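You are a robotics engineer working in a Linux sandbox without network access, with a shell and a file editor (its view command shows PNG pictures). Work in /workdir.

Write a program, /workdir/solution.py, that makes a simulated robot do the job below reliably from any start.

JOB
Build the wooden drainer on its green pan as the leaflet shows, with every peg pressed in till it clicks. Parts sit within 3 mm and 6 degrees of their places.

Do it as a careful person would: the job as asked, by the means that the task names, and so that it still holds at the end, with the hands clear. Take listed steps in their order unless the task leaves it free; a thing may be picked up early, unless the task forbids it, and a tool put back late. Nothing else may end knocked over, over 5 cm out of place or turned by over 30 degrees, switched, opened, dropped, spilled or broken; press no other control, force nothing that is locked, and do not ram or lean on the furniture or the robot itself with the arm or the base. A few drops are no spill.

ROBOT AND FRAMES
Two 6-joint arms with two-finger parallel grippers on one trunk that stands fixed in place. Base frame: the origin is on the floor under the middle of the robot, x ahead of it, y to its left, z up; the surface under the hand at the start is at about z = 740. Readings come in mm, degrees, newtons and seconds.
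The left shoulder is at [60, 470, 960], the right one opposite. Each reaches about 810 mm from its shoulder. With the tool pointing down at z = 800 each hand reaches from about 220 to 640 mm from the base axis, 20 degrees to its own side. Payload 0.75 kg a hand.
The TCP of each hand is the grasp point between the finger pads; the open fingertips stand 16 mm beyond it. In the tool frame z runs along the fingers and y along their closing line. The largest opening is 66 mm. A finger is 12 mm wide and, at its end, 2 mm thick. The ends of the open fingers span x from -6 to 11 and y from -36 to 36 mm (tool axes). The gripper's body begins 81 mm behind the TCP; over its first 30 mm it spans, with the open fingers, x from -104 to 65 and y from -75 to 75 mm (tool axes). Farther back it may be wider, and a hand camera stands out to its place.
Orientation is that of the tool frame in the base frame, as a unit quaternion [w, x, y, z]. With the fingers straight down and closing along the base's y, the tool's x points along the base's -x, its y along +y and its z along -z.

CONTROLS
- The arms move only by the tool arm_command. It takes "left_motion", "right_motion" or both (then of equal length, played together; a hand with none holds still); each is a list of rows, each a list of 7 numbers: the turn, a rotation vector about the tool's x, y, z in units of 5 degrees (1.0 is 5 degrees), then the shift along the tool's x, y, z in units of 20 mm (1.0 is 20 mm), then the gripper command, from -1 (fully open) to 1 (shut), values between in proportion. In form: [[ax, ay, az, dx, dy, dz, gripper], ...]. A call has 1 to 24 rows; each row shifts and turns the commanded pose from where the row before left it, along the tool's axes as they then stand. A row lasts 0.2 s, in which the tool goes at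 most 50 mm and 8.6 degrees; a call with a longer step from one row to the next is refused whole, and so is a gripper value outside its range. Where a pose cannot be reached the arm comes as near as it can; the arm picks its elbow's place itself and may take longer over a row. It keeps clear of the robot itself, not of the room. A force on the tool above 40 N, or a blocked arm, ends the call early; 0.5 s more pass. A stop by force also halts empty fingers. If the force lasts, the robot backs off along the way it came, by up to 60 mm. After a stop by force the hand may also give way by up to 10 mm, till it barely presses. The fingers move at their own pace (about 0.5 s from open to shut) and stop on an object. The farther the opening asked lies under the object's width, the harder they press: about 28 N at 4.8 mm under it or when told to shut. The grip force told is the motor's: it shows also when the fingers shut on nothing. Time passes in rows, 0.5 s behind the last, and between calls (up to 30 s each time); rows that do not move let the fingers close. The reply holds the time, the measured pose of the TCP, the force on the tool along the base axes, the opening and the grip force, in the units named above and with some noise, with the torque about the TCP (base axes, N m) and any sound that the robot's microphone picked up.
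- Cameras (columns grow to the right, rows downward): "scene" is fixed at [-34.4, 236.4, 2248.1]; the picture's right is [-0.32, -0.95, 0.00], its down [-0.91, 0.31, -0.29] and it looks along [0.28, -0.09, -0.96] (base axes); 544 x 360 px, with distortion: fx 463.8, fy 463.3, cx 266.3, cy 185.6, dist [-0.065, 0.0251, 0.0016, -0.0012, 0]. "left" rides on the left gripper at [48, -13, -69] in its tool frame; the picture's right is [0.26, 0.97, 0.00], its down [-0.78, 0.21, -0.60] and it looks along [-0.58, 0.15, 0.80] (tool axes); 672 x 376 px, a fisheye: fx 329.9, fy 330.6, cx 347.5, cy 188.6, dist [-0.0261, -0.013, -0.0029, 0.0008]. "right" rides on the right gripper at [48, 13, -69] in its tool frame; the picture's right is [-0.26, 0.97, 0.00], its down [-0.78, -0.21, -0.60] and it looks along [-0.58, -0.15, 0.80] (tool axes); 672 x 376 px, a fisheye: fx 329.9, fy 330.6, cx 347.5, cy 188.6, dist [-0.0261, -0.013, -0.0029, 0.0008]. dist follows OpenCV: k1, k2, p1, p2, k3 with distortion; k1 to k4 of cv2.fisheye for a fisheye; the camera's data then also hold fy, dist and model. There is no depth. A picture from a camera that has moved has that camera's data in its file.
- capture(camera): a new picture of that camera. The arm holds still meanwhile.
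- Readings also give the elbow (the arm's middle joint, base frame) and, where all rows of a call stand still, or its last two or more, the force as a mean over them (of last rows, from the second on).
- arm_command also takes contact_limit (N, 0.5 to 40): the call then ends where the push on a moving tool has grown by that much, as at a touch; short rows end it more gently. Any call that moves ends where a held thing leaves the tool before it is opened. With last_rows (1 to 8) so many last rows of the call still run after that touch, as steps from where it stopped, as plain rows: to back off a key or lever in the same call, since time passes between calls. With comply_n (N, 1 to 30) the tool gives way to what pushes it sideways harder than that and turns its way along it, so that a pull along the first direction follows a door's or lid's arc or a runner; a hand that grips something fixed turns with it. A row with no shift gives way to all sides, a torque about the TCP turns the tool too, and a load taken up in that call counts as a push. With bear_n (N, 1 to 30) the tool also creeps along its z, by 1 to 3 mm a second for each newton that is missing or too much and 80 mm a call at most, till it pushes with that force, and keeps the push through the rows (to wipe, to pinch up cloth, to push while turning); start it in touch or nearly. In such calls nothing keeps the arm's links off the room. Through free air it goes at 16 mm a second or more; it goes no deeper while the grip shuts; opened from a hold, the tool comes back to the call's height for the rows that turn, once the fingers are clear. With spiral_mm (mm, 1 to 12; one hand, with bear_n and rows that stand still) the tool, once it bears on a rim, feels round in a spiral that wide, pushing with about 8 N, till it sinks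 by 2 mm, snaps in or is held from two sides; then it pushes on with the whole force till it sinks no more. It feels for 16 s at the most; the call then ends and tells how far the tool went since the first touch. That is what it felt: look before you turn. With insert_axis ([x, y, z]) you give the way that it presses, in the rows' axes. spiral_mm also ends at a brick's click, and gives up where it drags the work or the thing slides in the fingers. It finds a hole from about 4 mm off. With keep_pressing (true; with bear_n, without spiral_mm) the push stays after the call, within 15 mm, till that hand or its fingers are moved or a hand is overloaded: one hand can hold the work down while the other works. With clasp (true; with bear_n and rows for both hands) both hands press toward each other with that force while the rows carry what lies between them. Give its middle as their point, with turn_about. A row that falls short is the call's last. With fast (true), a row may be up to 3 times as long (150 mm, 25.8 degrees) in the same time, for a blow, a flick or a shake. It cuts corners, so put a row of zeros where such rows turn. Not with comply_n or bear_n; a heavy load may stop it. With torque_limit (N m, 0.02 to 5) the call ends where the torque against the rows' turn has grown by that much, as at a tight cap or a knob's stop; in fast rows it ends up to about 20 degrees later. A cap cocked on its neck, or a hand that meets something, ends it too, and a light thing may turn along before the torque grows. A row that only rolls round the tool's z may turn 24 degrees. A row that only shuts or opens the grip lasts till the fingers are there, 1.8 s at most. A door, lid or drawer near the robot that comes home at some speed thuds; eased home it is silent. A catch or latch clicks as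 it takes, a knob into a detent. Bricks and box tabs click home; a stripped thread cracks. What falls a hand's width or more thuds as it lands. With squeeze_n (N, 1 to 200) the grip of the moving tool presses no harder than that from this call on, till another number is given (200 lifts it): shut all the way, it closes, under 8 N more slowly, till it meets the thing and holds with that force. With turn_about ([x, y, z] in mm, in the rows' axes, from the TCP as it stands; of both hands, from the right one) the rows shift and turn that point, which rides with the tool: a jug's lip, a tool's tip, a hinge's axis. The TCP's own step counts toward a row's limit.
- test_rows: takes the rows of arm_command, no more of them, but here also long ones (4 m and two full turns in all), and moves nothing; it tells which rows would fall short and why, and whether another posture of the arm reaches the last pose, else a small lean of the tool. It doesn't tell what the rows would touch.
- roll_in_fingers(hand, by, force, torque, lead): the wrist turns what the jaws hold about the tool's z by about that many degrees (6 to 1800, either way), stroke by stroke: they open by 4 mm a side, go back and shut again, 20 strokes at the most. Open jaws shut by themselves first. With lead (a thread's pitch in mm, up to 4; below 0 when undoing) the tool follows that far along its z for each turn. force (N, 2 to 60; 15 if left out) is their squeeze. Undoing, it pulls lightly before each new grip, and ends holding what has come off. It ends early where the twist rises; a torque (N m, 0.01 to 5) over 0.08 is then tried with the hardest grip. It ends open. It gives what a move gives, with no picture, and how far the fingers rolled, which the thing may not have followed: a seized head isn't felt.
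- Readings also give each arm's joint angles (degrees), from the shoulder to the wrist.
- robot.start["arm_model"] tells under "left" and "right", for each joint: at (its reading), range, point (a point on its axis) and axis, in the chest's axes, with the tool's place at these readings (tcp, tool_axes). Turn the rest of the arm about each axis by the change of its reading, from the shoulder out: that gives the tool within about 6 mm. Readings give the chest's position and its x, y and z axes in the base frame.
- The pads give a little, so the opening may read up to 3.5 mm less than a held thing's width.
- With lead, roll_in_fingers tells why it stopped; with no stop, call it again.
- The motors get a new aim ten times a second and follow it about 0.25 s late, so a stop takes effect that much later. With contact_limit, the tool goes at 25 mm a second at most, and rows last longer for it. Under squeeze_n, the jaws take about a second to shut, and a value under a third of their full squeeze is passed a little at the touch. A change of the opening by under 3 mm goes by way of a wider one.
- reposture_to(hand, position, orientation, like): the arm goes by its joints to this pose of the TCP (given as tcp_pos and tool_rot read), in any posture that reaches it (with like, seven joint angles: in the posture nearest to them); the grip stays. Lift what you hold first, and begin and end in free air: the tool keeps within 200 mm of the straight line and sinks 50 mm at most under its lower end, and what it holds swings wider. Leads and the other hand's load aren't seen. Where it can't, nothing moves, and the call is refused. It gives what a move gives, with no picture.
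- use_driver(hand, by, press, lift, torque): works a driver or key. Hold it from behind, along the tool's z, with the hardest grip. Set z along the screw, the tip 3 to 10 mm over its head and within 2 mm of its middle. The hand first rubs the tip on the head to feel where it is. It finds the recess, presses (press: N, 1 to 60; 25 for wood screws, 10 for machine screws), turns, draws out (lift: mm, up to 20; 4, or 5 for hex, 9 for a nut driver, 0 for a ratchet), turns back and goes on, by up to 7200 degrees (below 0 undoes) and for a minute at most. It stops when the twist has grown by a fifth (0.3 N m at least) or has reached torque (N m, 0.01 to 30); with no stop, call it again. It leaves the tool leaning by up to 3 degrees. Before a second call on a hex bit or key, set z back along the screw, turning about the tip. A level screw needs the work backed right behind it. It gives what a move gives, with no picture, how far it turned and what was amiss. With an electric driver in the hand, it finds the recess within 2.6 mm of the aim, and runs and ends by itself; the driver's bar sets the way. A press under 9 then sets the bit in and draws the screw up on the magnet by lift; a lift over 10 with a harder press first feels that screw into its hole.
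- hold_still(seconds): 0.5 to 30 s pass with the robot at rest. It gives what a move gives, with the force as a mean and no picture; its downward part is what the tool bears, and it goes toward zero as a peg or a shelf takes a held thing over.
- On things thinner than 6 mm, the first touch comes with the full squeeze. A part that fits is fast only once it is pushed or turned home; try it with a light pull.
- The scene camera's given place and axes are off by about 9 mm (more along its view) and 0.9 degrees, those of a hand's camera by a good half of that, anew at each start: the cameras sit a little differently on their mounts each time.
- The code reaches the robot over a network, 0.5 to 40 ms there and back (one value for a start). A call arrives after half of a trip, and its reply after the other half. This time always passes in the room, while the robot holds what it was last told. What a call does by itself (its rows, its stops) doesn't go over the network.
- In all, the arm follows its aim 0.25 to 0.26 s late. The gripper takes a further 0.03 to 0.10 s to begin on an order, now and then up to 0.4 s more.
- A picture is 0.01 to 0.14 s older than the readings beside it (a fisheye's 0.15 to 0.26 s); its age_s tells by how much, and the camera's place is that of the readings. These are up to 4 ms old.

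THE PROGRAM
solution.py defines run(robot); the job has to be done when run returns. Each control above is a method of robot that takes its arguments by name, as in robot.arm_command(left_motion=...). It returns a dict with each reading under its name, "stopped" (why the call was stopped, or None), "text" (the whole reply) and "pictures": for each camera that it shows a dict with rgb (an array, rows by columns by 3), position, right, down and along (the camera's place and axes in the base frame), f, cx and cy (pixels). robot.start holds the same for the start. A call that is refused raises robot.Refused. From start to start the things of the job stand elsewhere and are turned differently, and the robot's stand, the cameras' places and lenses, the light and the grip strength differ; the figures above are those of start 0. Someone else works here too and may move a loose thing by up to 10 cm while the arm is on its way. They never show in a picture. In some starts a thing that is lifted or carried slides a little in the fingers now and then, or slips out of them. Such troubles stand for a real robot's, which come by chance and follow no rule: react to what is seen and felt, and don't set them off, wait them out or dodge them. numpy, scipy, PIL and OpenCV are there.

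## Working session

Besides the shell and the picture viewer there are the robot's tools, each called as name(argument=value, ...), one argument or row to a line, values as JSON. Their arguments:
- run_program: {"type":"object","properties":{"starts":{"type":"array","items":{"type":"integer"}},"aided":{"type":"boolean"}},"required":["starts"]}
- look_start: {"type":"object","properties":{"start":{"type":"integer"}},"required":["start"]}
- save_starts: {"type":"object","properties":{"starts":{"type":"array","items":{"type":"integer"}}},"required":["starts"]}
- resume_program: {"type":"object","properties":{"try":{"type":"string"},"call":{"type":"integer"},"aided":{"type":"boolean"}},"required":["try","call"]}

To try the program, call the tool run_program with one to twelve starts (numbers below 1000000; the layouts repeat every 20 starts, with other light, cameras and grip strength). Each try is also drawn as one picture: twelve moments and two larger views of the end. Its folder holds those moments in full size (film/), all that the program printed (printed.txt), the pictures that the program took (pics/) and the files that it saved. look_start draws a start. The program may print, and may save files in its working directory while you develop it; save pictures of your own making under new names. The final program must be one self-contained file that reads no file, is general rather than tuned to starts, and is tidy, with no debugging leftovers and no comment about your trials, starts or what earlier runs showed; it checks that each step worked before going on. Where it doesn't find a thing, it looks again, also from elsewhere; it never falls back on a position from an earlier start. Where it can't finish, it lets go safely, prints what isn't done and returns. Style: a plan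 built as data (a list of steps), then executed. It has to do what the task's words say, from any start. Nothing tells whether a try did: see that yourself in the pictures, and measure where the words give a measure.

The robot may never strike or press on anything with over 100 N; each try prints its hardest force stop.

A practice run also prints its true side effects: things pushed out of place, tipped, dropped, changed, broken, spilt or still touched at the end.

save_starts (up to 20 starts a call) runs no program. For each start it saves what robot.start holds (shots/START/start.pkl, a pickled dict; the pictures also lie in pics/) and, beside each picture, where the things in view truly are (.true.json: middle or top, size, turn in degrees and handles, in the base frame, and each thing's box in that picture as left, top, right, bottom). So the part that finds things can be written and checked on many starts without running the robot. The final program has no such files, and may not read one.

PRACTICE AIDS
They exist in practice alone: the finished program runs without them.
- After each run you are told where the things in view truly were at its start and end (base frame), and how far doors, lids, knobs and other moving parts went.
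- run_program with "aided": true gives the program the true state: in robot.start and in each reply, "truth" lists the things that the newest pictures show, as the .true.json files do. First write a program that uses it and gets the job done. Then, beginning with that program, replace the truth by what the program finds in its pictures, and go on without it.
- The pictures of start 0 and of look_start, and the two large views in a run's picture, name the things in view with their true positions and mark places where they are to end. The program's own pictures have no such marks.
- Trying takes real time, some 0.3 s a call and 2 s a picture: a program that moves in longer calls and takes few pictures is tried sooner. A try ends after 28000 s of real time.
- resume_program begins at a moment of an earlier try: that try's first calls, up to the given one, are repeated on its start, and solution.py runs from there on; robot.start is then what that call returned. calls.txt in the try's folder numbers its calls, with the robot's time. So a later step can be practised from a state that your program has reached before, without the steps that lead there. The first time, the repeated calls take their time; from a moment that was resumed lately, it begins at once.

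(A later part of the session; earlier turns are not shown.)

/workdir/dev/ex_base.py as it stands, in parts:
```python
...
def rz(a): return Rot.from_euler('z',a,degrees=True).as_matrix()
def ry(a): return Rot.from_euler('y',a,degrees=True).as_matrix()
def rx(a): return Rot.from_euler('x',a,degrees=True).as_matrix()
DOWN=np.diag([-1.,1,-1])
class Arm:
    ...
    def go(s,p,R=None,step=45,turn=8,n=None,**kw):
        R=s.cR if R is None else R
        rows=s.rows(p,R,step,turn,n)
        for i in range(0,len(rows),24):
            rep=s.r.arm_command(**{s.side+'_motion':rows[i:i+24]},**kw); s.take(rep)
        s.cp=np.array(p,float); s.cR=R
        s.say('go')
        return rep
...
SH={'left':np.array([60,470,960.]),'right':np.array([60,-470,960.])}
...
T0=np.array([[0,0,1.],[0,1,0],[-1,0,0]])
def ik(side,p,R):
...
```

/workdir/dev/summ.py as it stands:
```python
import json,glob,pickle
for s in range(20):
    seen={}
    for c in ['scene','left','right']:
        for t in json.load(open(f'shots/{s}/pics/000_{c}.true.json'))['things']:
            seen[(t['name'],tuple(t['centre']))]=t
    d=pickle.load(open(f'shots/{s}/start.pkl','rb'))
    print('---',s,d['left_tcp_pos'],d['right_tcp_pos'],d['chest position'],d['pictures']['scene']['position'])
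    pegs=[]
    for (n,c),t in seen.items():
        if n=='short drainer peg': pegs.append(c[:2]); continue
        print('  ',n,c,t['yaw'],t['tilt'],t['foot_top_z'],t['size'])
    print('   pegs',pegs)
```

```bash
cd /workdir; grep '^no' runs/004_start10/printed.txt; cat > dev/sheet.py <<'E'
import cv2,numpy as np
def sheet(ims,path,cols=2,scale=1,labels=None):
    ims=[cv2.resize(np.ascontiguousarray(i),None,fx=scale,fy=scale,interpolation=cv2.INTER_CUBIC if scale>1 else cv2.INTER_AREA) for i in ims]
    h=max(i.shape[0] for i in ims);w=max(i.shape[1] for i in ims)
    W=np.zeros((h*((len(ims)+cols-1)//cols),w*cols,3),np.uint8)
    for k,i in enumerate(ims):
        if i.ndim==2: i=np.dstack([i]*3)
        i=i.copy()
        if labels: cv2.putText(i,str(labels[k]),(4,14),0,0.45,(255,255,0),1,cv2.LINE_AA)
        W[k//cols*h:k//cols*h+i.shape[0],k%cols*w:k%cols*w+i.shape[1]]=i
    cv2.imwrite(path,W[:,:,::-1])
E
python3 - <<'E'
import sys,pickle; sys.path.insert(0,'dev')
from sheet import *
log=pickle.load(open('runs/004_start10/log.pkl','rb'))
print([(i,l[0]) for i,l in enumerate(log)]); print(log[0][2].keys())
im=lambda i:list(log[i][2]['pictures'].values())[0]['rgb'][::-1,::-1]
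ids=[i for i,l in enumerate(log) if l[0]=='leaf']
sheet([im(i)[:,130:560] for i in ids],'view/a.png',3,1.3,ids)
E
```

```text
no leaf [634.79992228  90.13372158 971.27523357]
no leaf [636.96848219   2.16479281 971.27523357]
no leaf [591.96848219   2.16479281 893.33523357]
no leaf [556.96848219 -37.83520719 832.71523357]
no pan [403.13372158  62.91835772 957.92260901]
no pan [403.13372158 -59.87937698 811.64334949]
[(0, 'leaf'), (1, 'leaf'), (2, 'leaf'), (3, 'leaf'), (4, 'pan'), (5, 'pan'), (6, 'pan'), (7, 'bear'), (8, 'bear'), (9, 'bear'), (10, 'rail'), (11, 'rail'), (12, 'rail'), (13, 'rail'), (14, 'leaf'), (15, 'leaf'), (16, 'leaf'), (17, 'pan'), (18, 'div'), (19, 'div'), (20, 'pegs'), (21, 'pot'), (22, 'pot'), (23, 'pot'), (24, 'scene')]
dict_keys(['stopped', 'text', 'taken', 'truth', 'pictures'])
```

View /workdir/view/a.png

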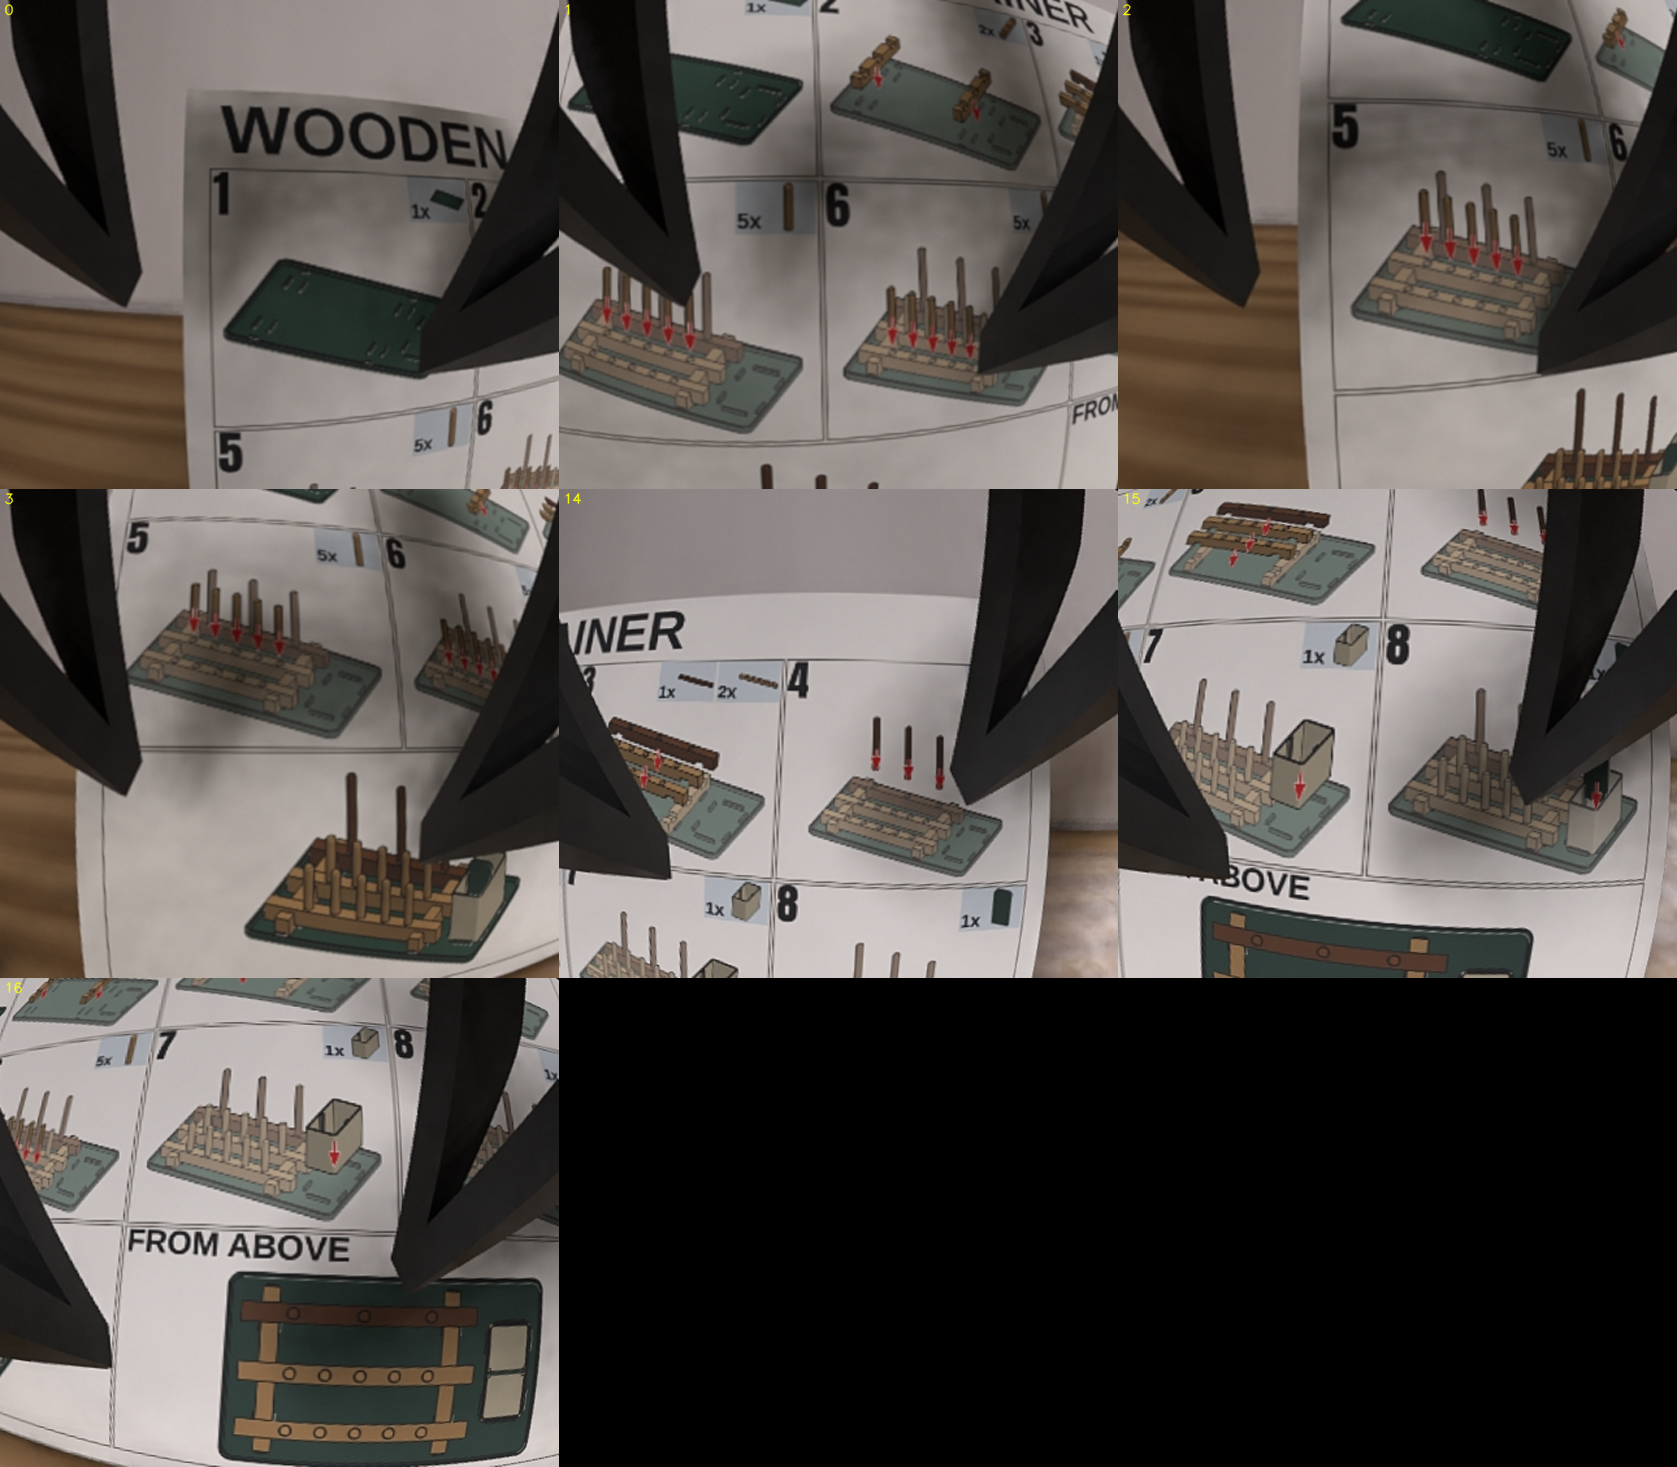

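```bash
cd /workdir; python3 - <<'E'
import sys,pickle; sys.path.insert(0,'dev')
from sheet import *
log=pickle.load(open('runs/004_start10/log.pkl','rb'))
im=lambda i:(255*(list(log[i][2]['pictures'].values())[0]['rgb'][::-1,::-1]/255.)**0.7).astype(np.uint8)
ids=[4,5,6,17,7,8,9,10]
sheet([im(i) for i in ids],'view/a.png',2,1.2,ids)
ids=[11,12,13,18,19,20,21,23]
sheet([im(i) for i in ids],'view/b.png',2,1.2,ids)
E
```

```text
(no output)
```

View /workdir/view/a.png

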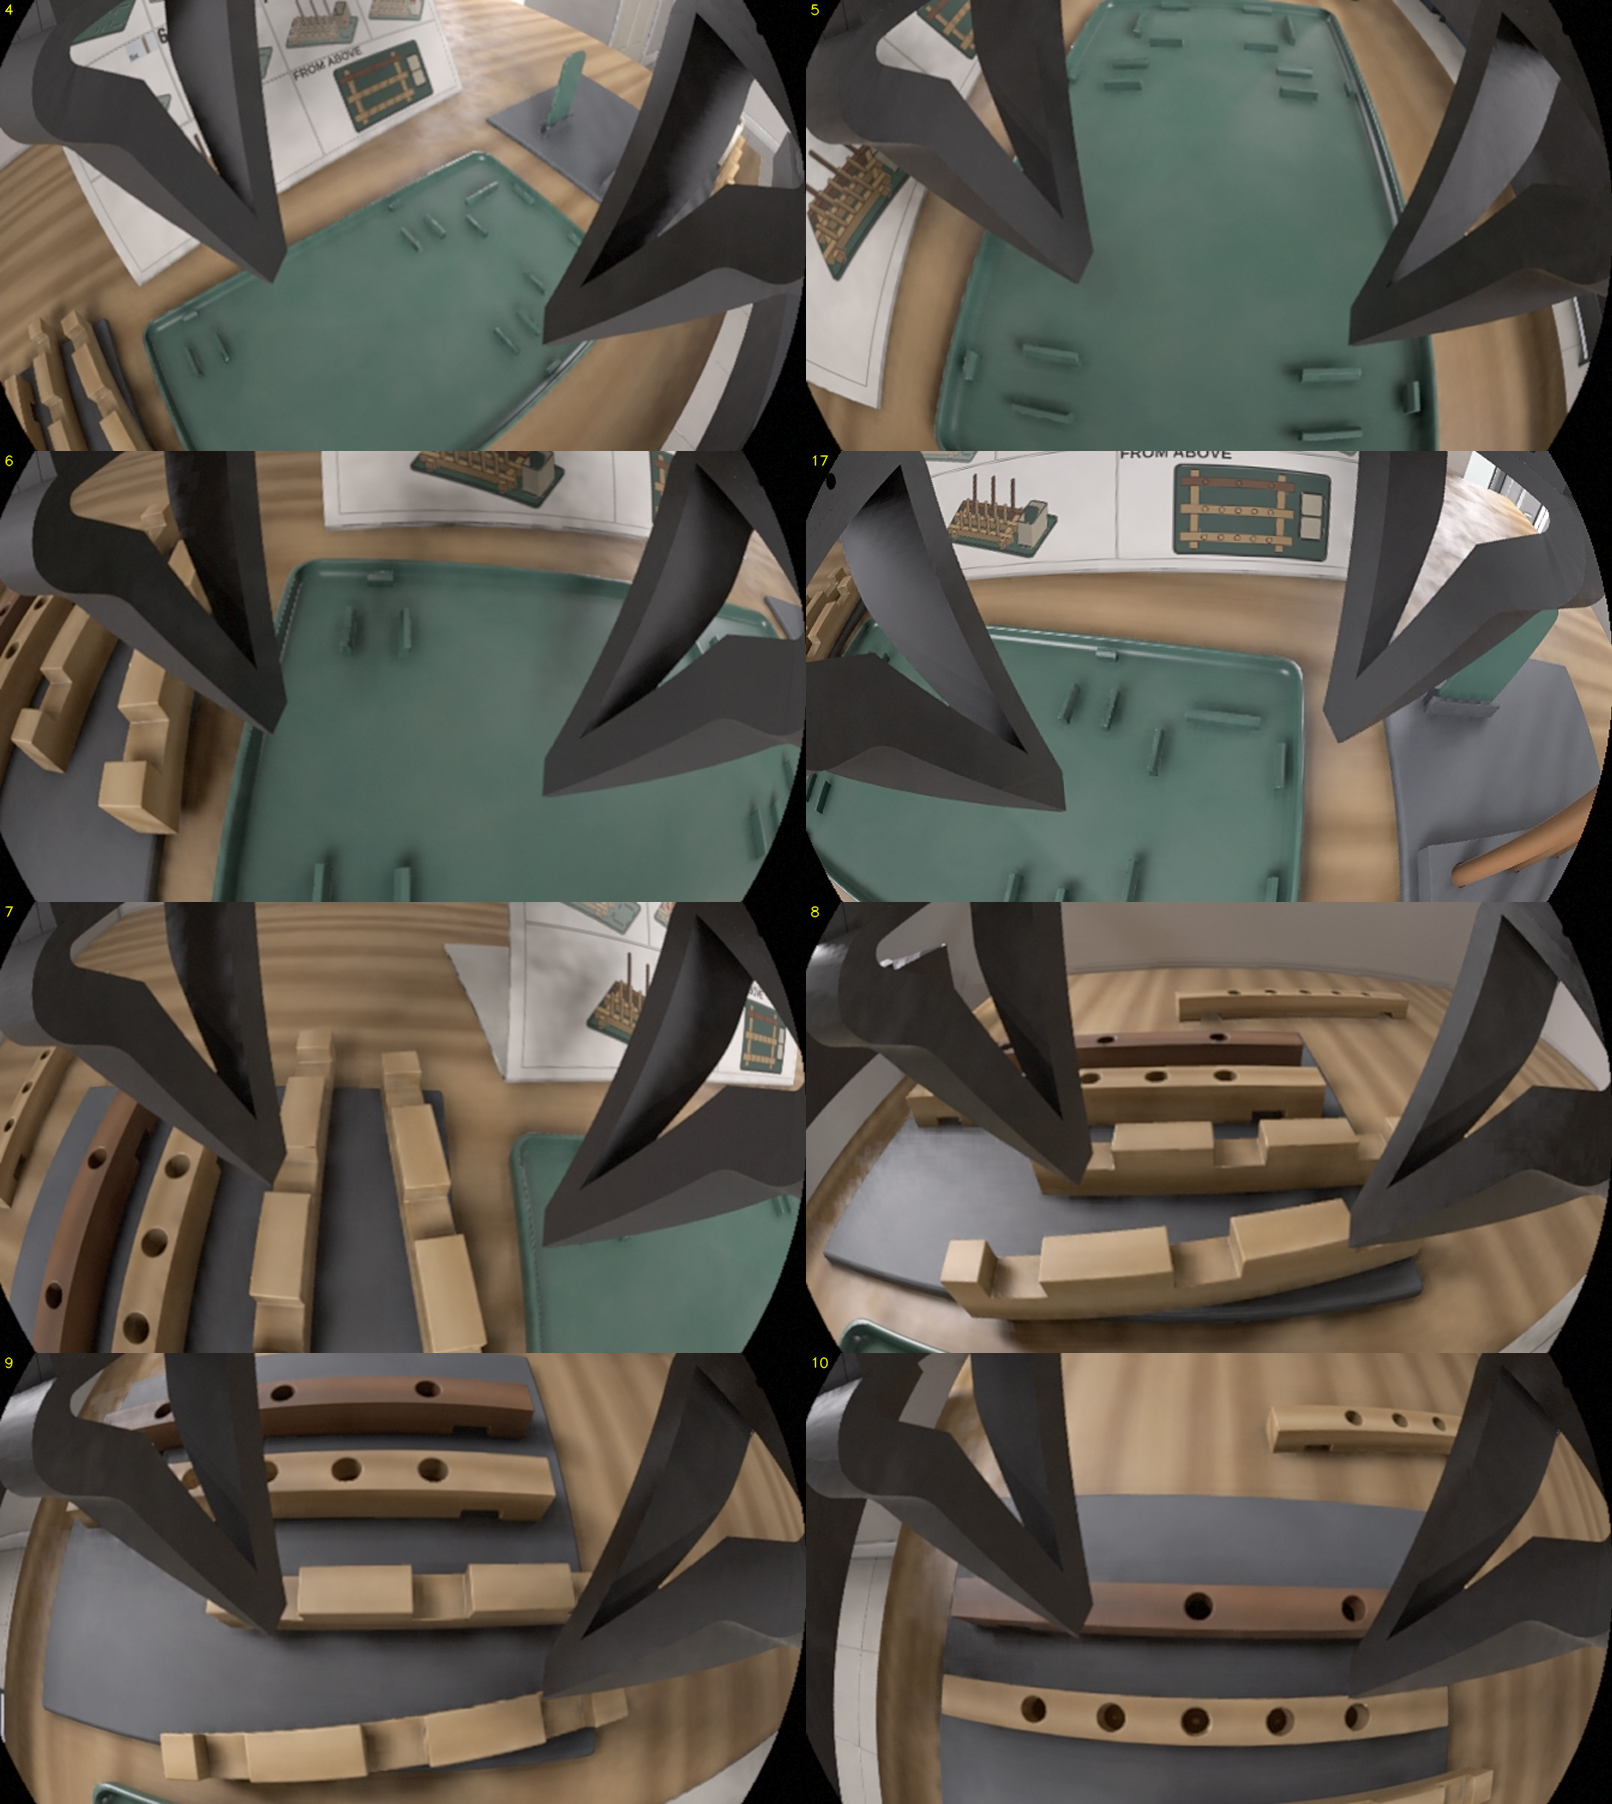

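View /workdir/view/b.png

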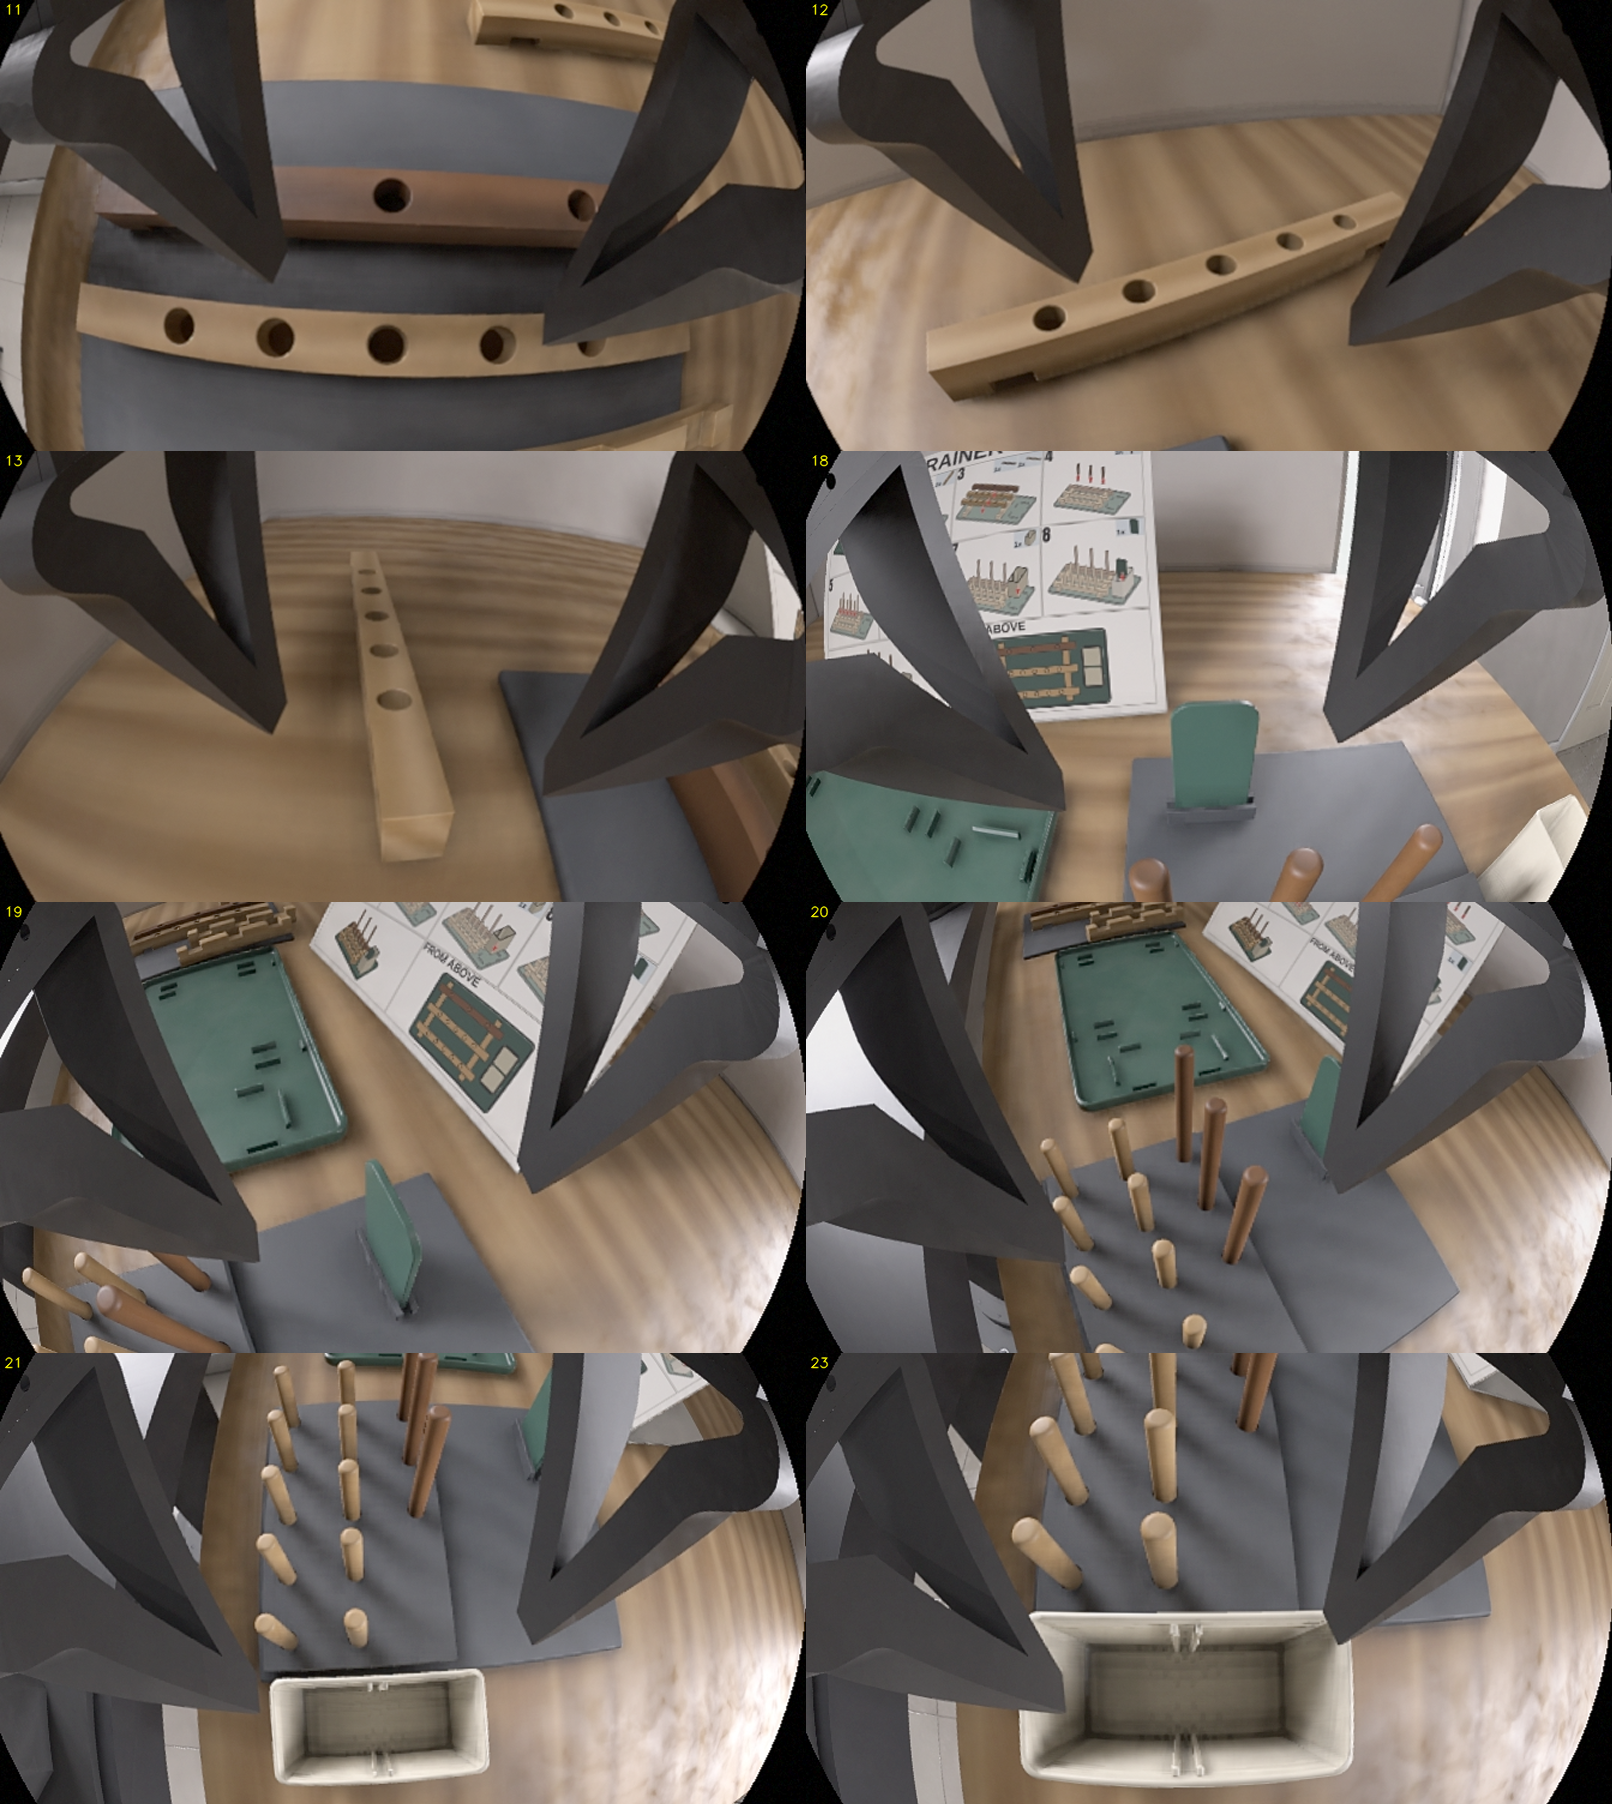

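```bash
cd /workdir
cat > dev/truecam.py <<'E'
import numpy as np,pickle,json,itertools
from scipy.spatial.transform import Rotation as Rot
from scipy.optimize import least_squares
def camR(p):
    U,_,V=np.linalg.svd(np.array([p['right'],p['down'],p['along']],float).T); return U@V
def proj(p,X):
    if p['model']=='fisheye':
        r=np.hypot(X[...,0],X[...,1])+1e-9; t=np.arctan2(r,X[...,2]); k=p['dist']
        s=t*(1+k[0]*t**2+k[1]*t**4+k[2]*t**6+k[3]*t**8)/r
        return np.stack([p['cx']+p['f']*X[...,0]*s,p['cy']+p['fy']*X[...,1]*s],-1)
    x=X[...,0]/X[...,2];y=X[...,1]/X[...,2];r=x*x+y*y;k=p['dist'];s=1+k[0]*r+k[1]*r*r
    return np.stack([p['cx']+p['f']*(x*s+2*k[2]*x*y+k[3]*(r+2*x*x)),p['cy']+p['fy']*(y*s+k[2]*(r+2*y*y)+2*k[3]*x*y)],-1)
C=np.array(list(itertools.product([-.5,.5],repeat=3)))
def truecam(p,things,verbose=False):
    R0=camR(p);o0=np.array(p['position']);X=[];B=[]
    for t in things:
        b=t.get('box')
        if isinstance(b,dict): b=list(b.values())[0]
        if b is None or t['tilt']!=0: continue
        x=Rot.from_euler('z',t['yaw'],degrees=True).apply(C*t['size'])+t['centre']
        d=(x-o0)@R0
        if (d[:,2]/np.linalg.norm(d,axis=1)).min()<0.42: continue
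        X.append(x);B.append(b)
    if len(X)<3: return None
    X=np.array(X);B=np.array(B)
    def res(v):
        uv=proj(p,(X-o0-v[3:])@(Rot.from_rotvec(v[:3],degrees=True).as_matrix()@R0))
        return (np.c_[uv.min(1),uv.max(1)]-B).ravel()
    s=least_squares(res,np.zeros(6),loss='soft_l1',f_scale=.5)
    if verbose: print(s.fun.reshape(-1,4).round(1))
    cov=np.linalg.inv(s.jac.T@s.jac)*.16
    return Rot.from_rotvec(s.x[:3],degrees=True).as_matrix()@R0,o0+s.x[3:],s.x,np.median(abs(s.fun)),len(X),np.sqrt(np.diag(cov))
if __name__=='__main__':
    np.set_printoptions(suppress=True,precision=1,linewidth=200)
    for s in range(20):
        d=pickle.load(open(f'shots/{s}/start.pkl','rb'));o=''
        for c in('left','right','scene'):
            r=truecam(d['pictures'][c],json.load(open(f'shots/{s}/pics/000_{c}.true.json'))['things'],s==0 and c=='right')
            if r: o+=f' {c} {r[2]} {r[3]:.2f}'
        print(s,o)
    log=pickle.load(open('runs/004_start10/log.pkl','rb'))
    print(log[4][2]['truth'][0])
    for tag,a,b in log[:-1]:
        c,p=list(b['pictures'].items())[0]
        r=truecam(p,b['truth'])
        if r: print(tag,c,np.array(a[c+'_joint angles']),r[2],round(r[3],2),r[4])
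E
python3 dev/truecam.py
```

```text
[[ 0.  -0.  -0.1  0.3]
 [-0.3 -3.1  3.4  3.8]
 [-0.8  2.9  0.  -2.5]
 [ 0.2 -0.9 -0.1  0.1]
 [-2.  -0.4  1.3  1.7]
 [-1.   0.3  4.7  0. ]
 [ 1.  -1.4  7.  -0.7]
 [-1.   0.7  0.1 -0.3]
 [-0.6 -0.1 -0.3  0.5]
 [-0.4 -1.5  1.   1.4]]
0  left [-3.7  2.4  2.4 -8.5 -6.4  4. ] 1.14 right [ 1.9  3.5 -0.6  4.3 -1.4  9.5] 0.69 scene [  2.    1.5   0.5  27.9 -66.7  24.4] 0.57
1  left [  0.4  -3.6  -1.8 -11.    4.   -5.5] 2.42 right [-1.5 -2.9  1.  -2.7  2.7 -7.7] 1.30 scene [  0.5   3.9  -0.2 105.6 -12.3  24.6] 0.42
2  left [ 0.1 -4.2 -1.4 -9.2 -7.8  3.4] 1.54 scene [-0.2  4.3 -1.  90.9 21.  45.8] 0.61
3  left [-3.5 -0.1 -5.1 -0.3 11.9  6.9] 1.24 right [ 1.8 -0.2  0.1  2.5 -4.2  1.5] 1.24 scene [  0.8   2.    0.9  22.2 -44.4   9.4] 0.70
4  left [ 0.   0.8  1.2 -3.3 -1.7  7.2] 2.00 right [ 1.8  5.1 -1.6 13.   2.4 17.1] 1.56 scene [  1.   -0.2   0.2   0.7 -35.4   8.3] 0.60
5  left [ -1.3  -2.9   5.2  -8.8 -12.1  -9.7] 2.01 right [-5.8 -3.5  6.7 -2.2  4.1 -0.3] 0.72 scene [  2.5   2.6   0.7  38.8 -72.7  16. ] 0.68
6  left [ -2.6   0.8   2.6 -15.2 -11.9   1.4] 2.66 right [  0.3  -1.9  -3.  -11.8   2.9   6.3] 1.51 scene [ 0.3  3.4  0.3 54.2 -2.7 34.3] 0.73
7  left [-1.4  2.7  0.8  8.3 -6.   7.6] 1.12 right [ 1.9  0.1 -1.4  5.5 -3.6 11.5] 1.77 scene [  1.2  -1.3   0.5 -33.3 -30.8   6.2] 0.54
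8  left [-0.   1.6  1.4  5.   4.3 -3. ] 1.73 right [-1.   0.4  4.1 13.1  0.5 -2.6] 1.05 scene [-0.8  2.4 -0.2 77.1 29.3 65.5] 0.68
9  left [-0.2  1.4  0.6 -4.  13.4  1.6] 1.08 right [-2.1 -0.8 -1.8  3.4 12.7  3.2] 0.78 scene [  3.2   1.    0.6  46.4 -79.1  22. ] 0.48
10  left [-1.2 -1.3 -1.2 -5.2  6.5 -1.7] 2.09 right [  3.1  -1.9  -3.5   0.5 -19.1 -19.2] 3.93 scene [  2.5   2.1   0.5  54.5 -69.3  38.3] 0.60
11  left [ 2.3  3.5 -4.2 19.  17.5  8.6] 1.11 right [-0.9  0.8 -5.7 17.   4.8 12. ] 1.41 scene [  3.5   2.4   0.9  74.4 -85.8  47.3] 0.66
12  left [-1.3  1.4 -1.2 -1.3  8.1  0.8] 1.23 right [-0.7  1.9 -4.7 13.  11.8 12.8] 1.68 scene [  1.5  -0.7   0.4 -25.6 -33.4 -16.3] 0.77
13  left [-1.2 -3.1  3.3 -3.  -6.  -2.3] 3.41 right [ 3.2 -2.3  1.9 -3.7 -1.1 12.1] 0.94 scene [  1.7   1.   -0.   28.4 -57.2  27.1] 0.64
14  left [-1.   4.6 -2.4 -1.2  7.6 25.3] 0.89 right [-2.3  0.   5.1  1.4  6.5  6.2] 0.73 scene [ 0.4  2.1 -0.9 60.8 -2.4 24. ] 0.42
15  left [ 0.1 -1.7 -0.7 -2.2 -7.6  4.6] 1.08 right [ 0.9  3.9 -3.4 15.7  3.4 14.7] 1.82 scene [  0.2  -1.4   0.1 -23.1 -42.9 -22.1] 0.95
16  left [ 2.4 -1.7 -2.6  7.4 -1.5 -1.7] 2.47 right [-0.1  1.3  3.1  7.3 -3.8 17.3] 1.45 scene [  0.2   0.5   0.6   1.  -19.1  18. ] 0.77
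17  left [-3.4  1.5  2.2 -3.3  3.2 -0. ] 1.62 right [ 2.7  3.   5.1  7.3 -4.3 12.9] 1.16 scene [  1.1  -0.7  -0.1 -24.7 -14.6  12.2] 0.64
18  left [  2.4  -3.4  -2.1 -14.4   8.2 -11.4] 3.61 right [ 0.8  1.8 -2.2 -0.8  0.2 11.5] 1.64 scene [  1.1   2.7   0.   56.2 -24.   28.2] 0.62
19  left [ 2.6  1.8  0.9  2.7  3.4 -3.9] 1.40 right [ 0.3  2.4 -1.5 20.  -7.1  9. ] 0.92 scene [-1.2  2.6 -0.6 49.5 45.9 56.3] 0.84
{'name': 'green drainer pan', 'centre': [403.0, 41.0, 747.0], 'size': [350.0, 204.0, 14.0], 'yaw': -93.0, 'tilt': 0, 'foot_top_z': [740.0, 754.0]}
```

```bash
cd /workdir; cat >> dev/ex_base.py <<'E'
def fk(side,q):
    A=rz(q[0])@ry(q[1]); B=A@ry(q[2]-90); C=B@rx(q[3])@ry(q[4])@rx(q[5])
    return SH[side]+A@[59.6,0,300]+B@[L2,0,0]+C@[L3,0,0],C@T0
E
cat dev/ex_base.py > solution.py; cat >> solution.py <<'E'
def run(robot):
    np.set_printoptions(suppress=True,precision=2,linewidth=200)
    L=Arm(robot,'left');Rr=Arm(robot,'right')
    Arm.say=lambda s,t:None
    log=[]
    Rr.go([350,-450,1000],DOWN)
    def goq(tag,q,n=1):
        p,R=fk('left',q); L.go(p,R,n=n); qm=ik('left',L.p,L.R); log.append((tag,q.copy(),qm,L.rep))
    t=time.time()
    for P,R in [([450,100,880],rz(-40)@ry(-15)@DOWN),([570,20,880],rz(-40)@ry(-40)@DOWN)]:
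        L.go(P,R); q0=ik('left',P,R)
        goq('settle',q0)
        goq('settle',q0,10)
        for a in [.25,.5,.75,1,1.5,2,2.5,3,2.5,2,1.5,1,.5,0,-.5,-1,-1.5,-2,-2.1,-2.2,-2.3,-2.4,-2.5,-3,0]:
            goq('all',q0+a*np.array([1,1,-1,1,1,1]))
        for j in range(6):
            for a in (3,0,-3,0):
                goq(f'j{j}',q0+a*np.eye(6)[j],2)
    print('real',time.time()-t,len(log))
    pickle.dump(log,open('log.pkl','wb'))
    L.g=1
    L.go([400,130,800],rz(-40)@DOWN)
    rep=L.go([400,130,720],contact_limit=5,step=10); print(rep['text'])
    L.cp,L.cR=L.p.copy(),L.R.copy()
    rep=L.go(L.p+[0,0,-15]); print(rep['text'])
    rep=L.go(L.cp+[-70,0,0],step=8); print(rep['text'])
    print(robot.capture(camera='scene')['truth'][0])
    L.go(L.cp+[0,0,100])
E
```

```text
(no output)
```

run_program(
  starts=[10],
  aided=true,
)

```text
start 10: the program ran to its end; ended at 98 s after 111 calls; force stops 0; side effects: none; picture: runs/005_start10/film.png
truly, at the start (base frame, mm): green drainer pan middle [403.0, 41.0, 747.0], turned -93.0 degrees; notched bearer middle [475.0, 310.0, 761.0], turned -90.0 degrees; notched bearer middle [458.0, 255.0, 761.0], turned -83.0 degrees; plate rail middle [573.0, 543.0, 752.0], turned -173.0 degrees; plate rail middle [403.0, 363.0, 760.0], turned -1.0 degrees; glass rail middle [404.0, 413.0, 760.0], turned -1.0 degrees; cream cutlery pot middle [327.0, -460.0, 782.0], turned -91.0 degrees; green pot divider middle [475.0, -248.0, 798.0], turned -90.0 degrees; short drainer peg middle [270.0, -218.0, 786.0], turned -90.0 degrees; short drainer peg middle [270.0, -264.0, 786.0], turned -90.0 degrees; short drainer peg middle [270.0, -310.0, 786.0], turned -90.0 degrees; short drainer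 peg middle [270.0, -356.0, 786.0], turned -90.0 degrees; short drainer peg middle [270.0, -402.0, 786.0], turned -90.0 degrees; short drainer peg middle [318.0, -218.0, 786.0], turned -90.0 degrees; short drainer peg middle [318.0, -264.0, 786.0], turned -90.0 degrees; short drainer peg middle [318.0, -310.0, 786.0], turned -90.0 degrees
truly, at the end (base frame, mm): green drainer pan middle [403.0, 41.0, 747.0], turned -93.0 degrees; notched bearer middle [475.0, 310.0, 761.0], turned -90.0 degrees; notched bearer middle [458.0, 255.0, 761.0], turned -83.0 degrees; plate rail middle [573.0, 543.0, 752.0], turned -173.0 degrees; plate rail middle [403.0, 363.0, 760.0], turned -1.0 degrees; glass rail middle [404.0, 413.0, 760.0], turned -1.0 degrees; cream cutlery pot middle [327.0, -460.0, 782.0], turned -91.0 degrees; green pot divider middle [475.0, -248.0, 798.0], turned -90.0 degrees; short drainer peg middle [270.0, -218.0, 786.0], turned -90.0 degrees; short drainer peg middle [270.0, -264.0, 786.0], turned -90.0 degrees; short drainer peg middle [270.0, -310.0, 786.0], turned -90.0 degrees; short drainer peg middle [270.0, -356.0, 786.0], turned -90.0 degrees; short drainer peg middle [270.0, -402.0, 786.0], turned -90.0 degrees; short drainer peg middle [318.0, -218.0, 786.0], turned -90.0 degrees; short drainer peg middle [318.0, -264.0, 786.0], turned -90.0 degrees; short drainer peg middle [318.0, -310.0, 786.0], turned -90.0 degrees
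ue: [-0.17, -0.25, -0.04]
left_gripper_width: 0.2
left_grip_force: 25.1
left_joint angles: [44.8, 39.4, 0.0, 85.2, 0.6, 55.3, 4.6]
left_elbow: [229.3, 300.6, 1153.6]
right_tcp_pos: [349.4, -450.1, 999.6]
right_tool_rot: [0.001, 0.002, 1.0, 0.001]
right_contact_force: [1.3, 0.5, -0.4]
right_wrist_torque: [-0.02, 0.01, -0.01]
right_gripper_width: 66.1
right_grip_force: 0.0
right_joint angles: [3.9, -11.7, 0.0, 114.5, 0.0, 77.2, 4.0]
right_elbow: [57.5, -470.6, 1266.4]
left joints allow a turn about the tool's z of: [180.0, -170.0]
chest position: [-0.0, -0.1, 959.9]
chest axes: [[1.0, 0.0, 0.0], [0.0, 1.0, 0.0], [0.0, 0.0, 1.0]]
stopped in row 3 (left hand): the force on the tool changed by as much as was asked; the commanded pose now lies on the row's line, as far along as the tool got
time_s: 94.3
left_tcp_pos: [404.5, 125.1, 779.8]
left_tool_rot: [0.007, 0.341, 0.94, -0.008]
left_contact_force: [-1.1, 0.4, 4.7]
left_wrist_torque: [0.27, 0.14, -0.05]
left_gripper_width: 0.2
left_grip_force: 24.6
left_joint angles: [44.8, 39.9, 0.0, 85.2, 0.6, 53.8, 4.6]
left_elbow: [228.5, 300.2, 1151.5]
right_tcp_pos: [349.4, -450.1, 999.6]
right_tool_rot: [0.001, 0.002, 1.0, 0.001]
right_contact_force: [0.8, 0.4, -0.7]
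right_wrist_torque: [0.02, 0.0, 0.0]
right_gripper_width: 66.1
right_grip_force: 0.0
right_joint angles: [3.9, -11.7, 0.0, 114.5, 0.0, 77.2, 4.0]
right_elbow: [57.5, -470.6, 1266.4]
left joints allow a turn about the tool's z of: [180.0, -170.0]
chest position: [-0.0, -0.1, 959.9]
chest axes: [[1.0, 0.0, 0.0], [0.0, 1.0, 0.0], [0.0, 0.0, 1.0]]
time_s: 96.7
left_tcp_pos: [332.6, 129.2, 762.8]
left_tool_rot: [-0.006, 0.341, 0.94, -0.001]
left_contact_force: [10.6, -11.8, -8.1]
left_wrist_torque: [0.19, 0.23, 0.03]
left_gripper_width: 0.2
left_grip_force: 25.6
left_joint angles: [51.1, 35.3, 0.0, 98.6, 0.6, 46.7, 10.8]
left_elbow: [199.8, 297.6, 1169.8]
right_tcp_pos: [349.4, -450.1, 999.6]
right_tool_rot: [0.001, 0.002, 1.0, 0.001]
right_contact_force: [1.2, 0.8, -0.3]
right_wrist_torque: [-0.01, -0.01, -0.04]
right_gripper_width: 66.1
right_grip_force: 0.1
right_joint angles: [3.9, -11.7, 0.0, 114.5, 0.0, 77.2, 4.0]
right_elbow: [57.5, -470.6, 1266.4]
left joints allow a turn about the tool's z of: [180.0, -160.0]
chest position: [-0.0, -0.1, 959.9]
chest axes: [[1.0, 0.0, 0.0], [0.0, 1.0, 0.0], [0.0, 0.0, 1.0]]
{'name': 'green drainer pan', 'centre': [403.0, 41.0, 747.0], 'size': [350.0, 204.0, 14.0], 'yaw': -93.0, 'tilt': 0, 'foot_top_z': [740.0, 754.0]}
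```

```bash
cd /workdir; python3 - <<'E'
import pickle,numpy as np,glob
np.set_printoptions(suppress=True,precision=2,linewidth=200,sign=' ',floatmode='fixed')
log=pickle.load(open(sorted(glob.glob('runs/*/log.pkl'))[-1],'rb'))
for tag,q,qm,rep in log:
    if tag=='settle': q0=q; print(q0)
    if tag[0]=='j':
        j=int(tag[1]); print(tag,round((q-q0)[j]),round((qm-q)[j],2),end=' | ')
    else: print(tag,round((q-q0)[0],2),qm-q)
E
```

```text
[-43.86  31.49  80.36   1.25  53.18  -4.48]
settle 0.0 [-0.06  0.37 -0.42 -0.44  0.58 -0.11]
[-43.86  31.49  80.36   1.25  53.18  -4.48]
settle 0.0 [-0.04  0.34 -0.31 -0.45  0.50 -0.10]
all 0.25 [-0.02 -0.02  0.15 -0.81  0.03  0.49]
all 0.5 [-0.17 -0.20  0.25 -0.55 -0.05  0.31]
all 0.75 [ 0.03 -0.47  0.57 -0.86 -0.46  0.43]
all 1.0 [-0.07 -0.73  0.79 -0.84 -0.43  0.31]
all 1.5 [-0.13 -0.99  0.88 -0.70 -0.50 -0.06]
all 2.0 [-0.04 -0.83  0.63 -1.04 -0.29  0.55]
all 2.5 [-0.03 -0.67  0.35 -0.95 -0.08  0.30]
all 3.0 [-0.10 -0.66  0.30 -0.85  0.06  0.18]
all 2.5 [ 0.20 -0.12 -0.25 -0.58  0.24  0.58]
all 2.0 [ 0.19  0.45 -0.39 -0.48  0.26  0.62]
all 1.5 [ 0.29  0.94 -0.79 -0.79  0.61  0.49]
all 1.0 [ 0.12  1.39 -0.36 -0.58  0.08  0.29]
all 0.5 [ 0.16  1.61 -0.33 -0.47  0.16  0.51]
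all 0.0 [ 0.19  1.65 -0.37 -0.54  0.13  0.24]
all -0.5 [ 0.04  1.65 -0.44 -0.44  0.10  0.22]
all -1.0 [ 0.04  1.58 -0.41 -0.40  0.15  0.20]
all -1.5 [ 0.07  1.83 -0.90 -0.38  0.64  0.37]
all -2.0 [ 0.20  1.52 -0.33 -0.61  0.16  0.80]
all -2.1 [ 0.20  1.56 -0.40 -0.67  0.34  0.89]
all -2.2 [ 0.21  1.52 -0.30 -0.65  0.16  0.46]
all -2.3 [ 0.20  1.57 -0.41 -0.51  0.33  0.43]
all -2.4 [ 0.15  1.63 -0.46 -0.47  0.36  0.27]
all -2.5 [ 0.21  1.71 -0.62 -0.66  0.54  0.37]
all -3.0 [ 0.23  1.56 -0.31 -0.65  0.09  0.60]
all 0.0 [-0.01 -0.76  0.52 -1.10 -0.09  0.45]
j0 3 -0.05 | j0 0 0.08 | j0 -3 0.25 | j0 0 -0.11 | j1 3 -0.82 | j1 0 1.67 | j1 -3 1.52 | j1 0 -0.86 | j2 3 -0.26 | j2 0 0.52 | j2 -3 0.56 | j2 0 -0.64 | j3 3 -0.73 | j3 0 -0.42 | j3 -3 -0.41 | j3 0 -0.76 | j4 3 -0.63 | j4 0 0.14 | j4 -3 0.26 | j4 0 -0.51 | j5 3 0.27 | j5 0 0.37 | j5 -3 0.76 | j5 0 0.11 | [-41.76  48.19  57.78   2.01  34.06  -3.01]
settle 0.0 [-0.10 -0.41 -0.10 -0.91  1.10  0.47]
[-41.76  48.19  57.78   2.01  34.06  -3.01]
settle 0.0 [-0.10 -0.45  0.04 -0.96  0.73  0.54]
all 0.25 [-0.05 -0.41 -0.08 -1.21  0.80  0.82]
all 0.5 [-0.09 -0.54  0.23 -0.72  0.30  0.09]
all 0.75 [-0.10 -0.32 -0.06 -0.84  0.39  0.08]
all 1.0 [-0.02 -0.45  0.11 -1.05  0.32  0.25]
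all 1.5 [-0.05 -0.45  0.26 -1.34  0.13  0.44]
all 2.0 [-0.13 -0.53  0.37 -1.05  0.07  0.35]
all 2.5 [-0.04 -0.40  0.20 -1.43  0.09  0.68]
all 3.0 [-0.05 -0.55  0.53 -1.57 -0.27  0.68]
all 2.5 [ 0.28  0.14 -0.40 -1.38  0.36  1.10]
all 2.0 [ 0.15  0.57 -0.71 -0.78  0.59  0.67]
all 1.5 [ 0.15  0.97 -0.79 -0.70  0.39  0.55]
all 1.0 [ 0.09  1.61 -0.93 -0.45  0.82  0.33]
all 0.5 [ 0.17  2.04 -0.82 -0.93  0.78  0.72]
all 0.0 [ 0.23  2.03 -0.24 -0.80  0.07  0.70]
all -0.5 [ 0.24  2.22 -0.63 -0.82  0.44  0.69]
all -1.0 [ 0.24  2.07 -0.31 -0.80  0.07  0.69]
all -1.5 [ 0.25  2.34 -0.78 -0.76  0.71  0.62]
all -2.0 [ 0.29  2.06 -0.43 -0.90  0.21  0.53]
all -2.1 [ 0.24  2.12 -0.42 -1.00  0.15  0.62]
all -2.2 [ 0.20  2.16 -0.49 -0.73  0.28  0.47]
all -2.3 [ 0.29  2.25 -0.70 -1.06  0.51  0.83]
all -2.4 [ 0.18  2.30 -0.70 -0.64  0.54  0.41]
all -2.5 [ 0.21  2.18 -0.54 -0.69  0.28  0.58]
all -3.0 [ 0.16  2.26 -0.71 -0.39  0.67  0.16]
all 0.0 [-0.21 -0.40  0.14 -0.69  0.15 -0.21]
j0 3 -0.03 | j0 0 0.15 | j0 -3 0.2 | j0 0 -0.09 | j1 3 -0.67 | j1 0 2.34 | j1 -3 2.28 | j1 0 -0.51 | j2 3 -0.48 | j2 0 0.44 | j2 -3 0.5 | j2 0 -0.58 | j3 3 -1.45 | j3 0 -1.44 | j3 -3 -0.84 | j3 0 -1.09 | j4 3 -0.21 | j4 0 0.51 | j4 -3 0.39 | j4 0 -0.31 | j5 3 -0.15 | j5 0 0.73 | j5 -3 0.86 | j5 0 0.62 | 
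```

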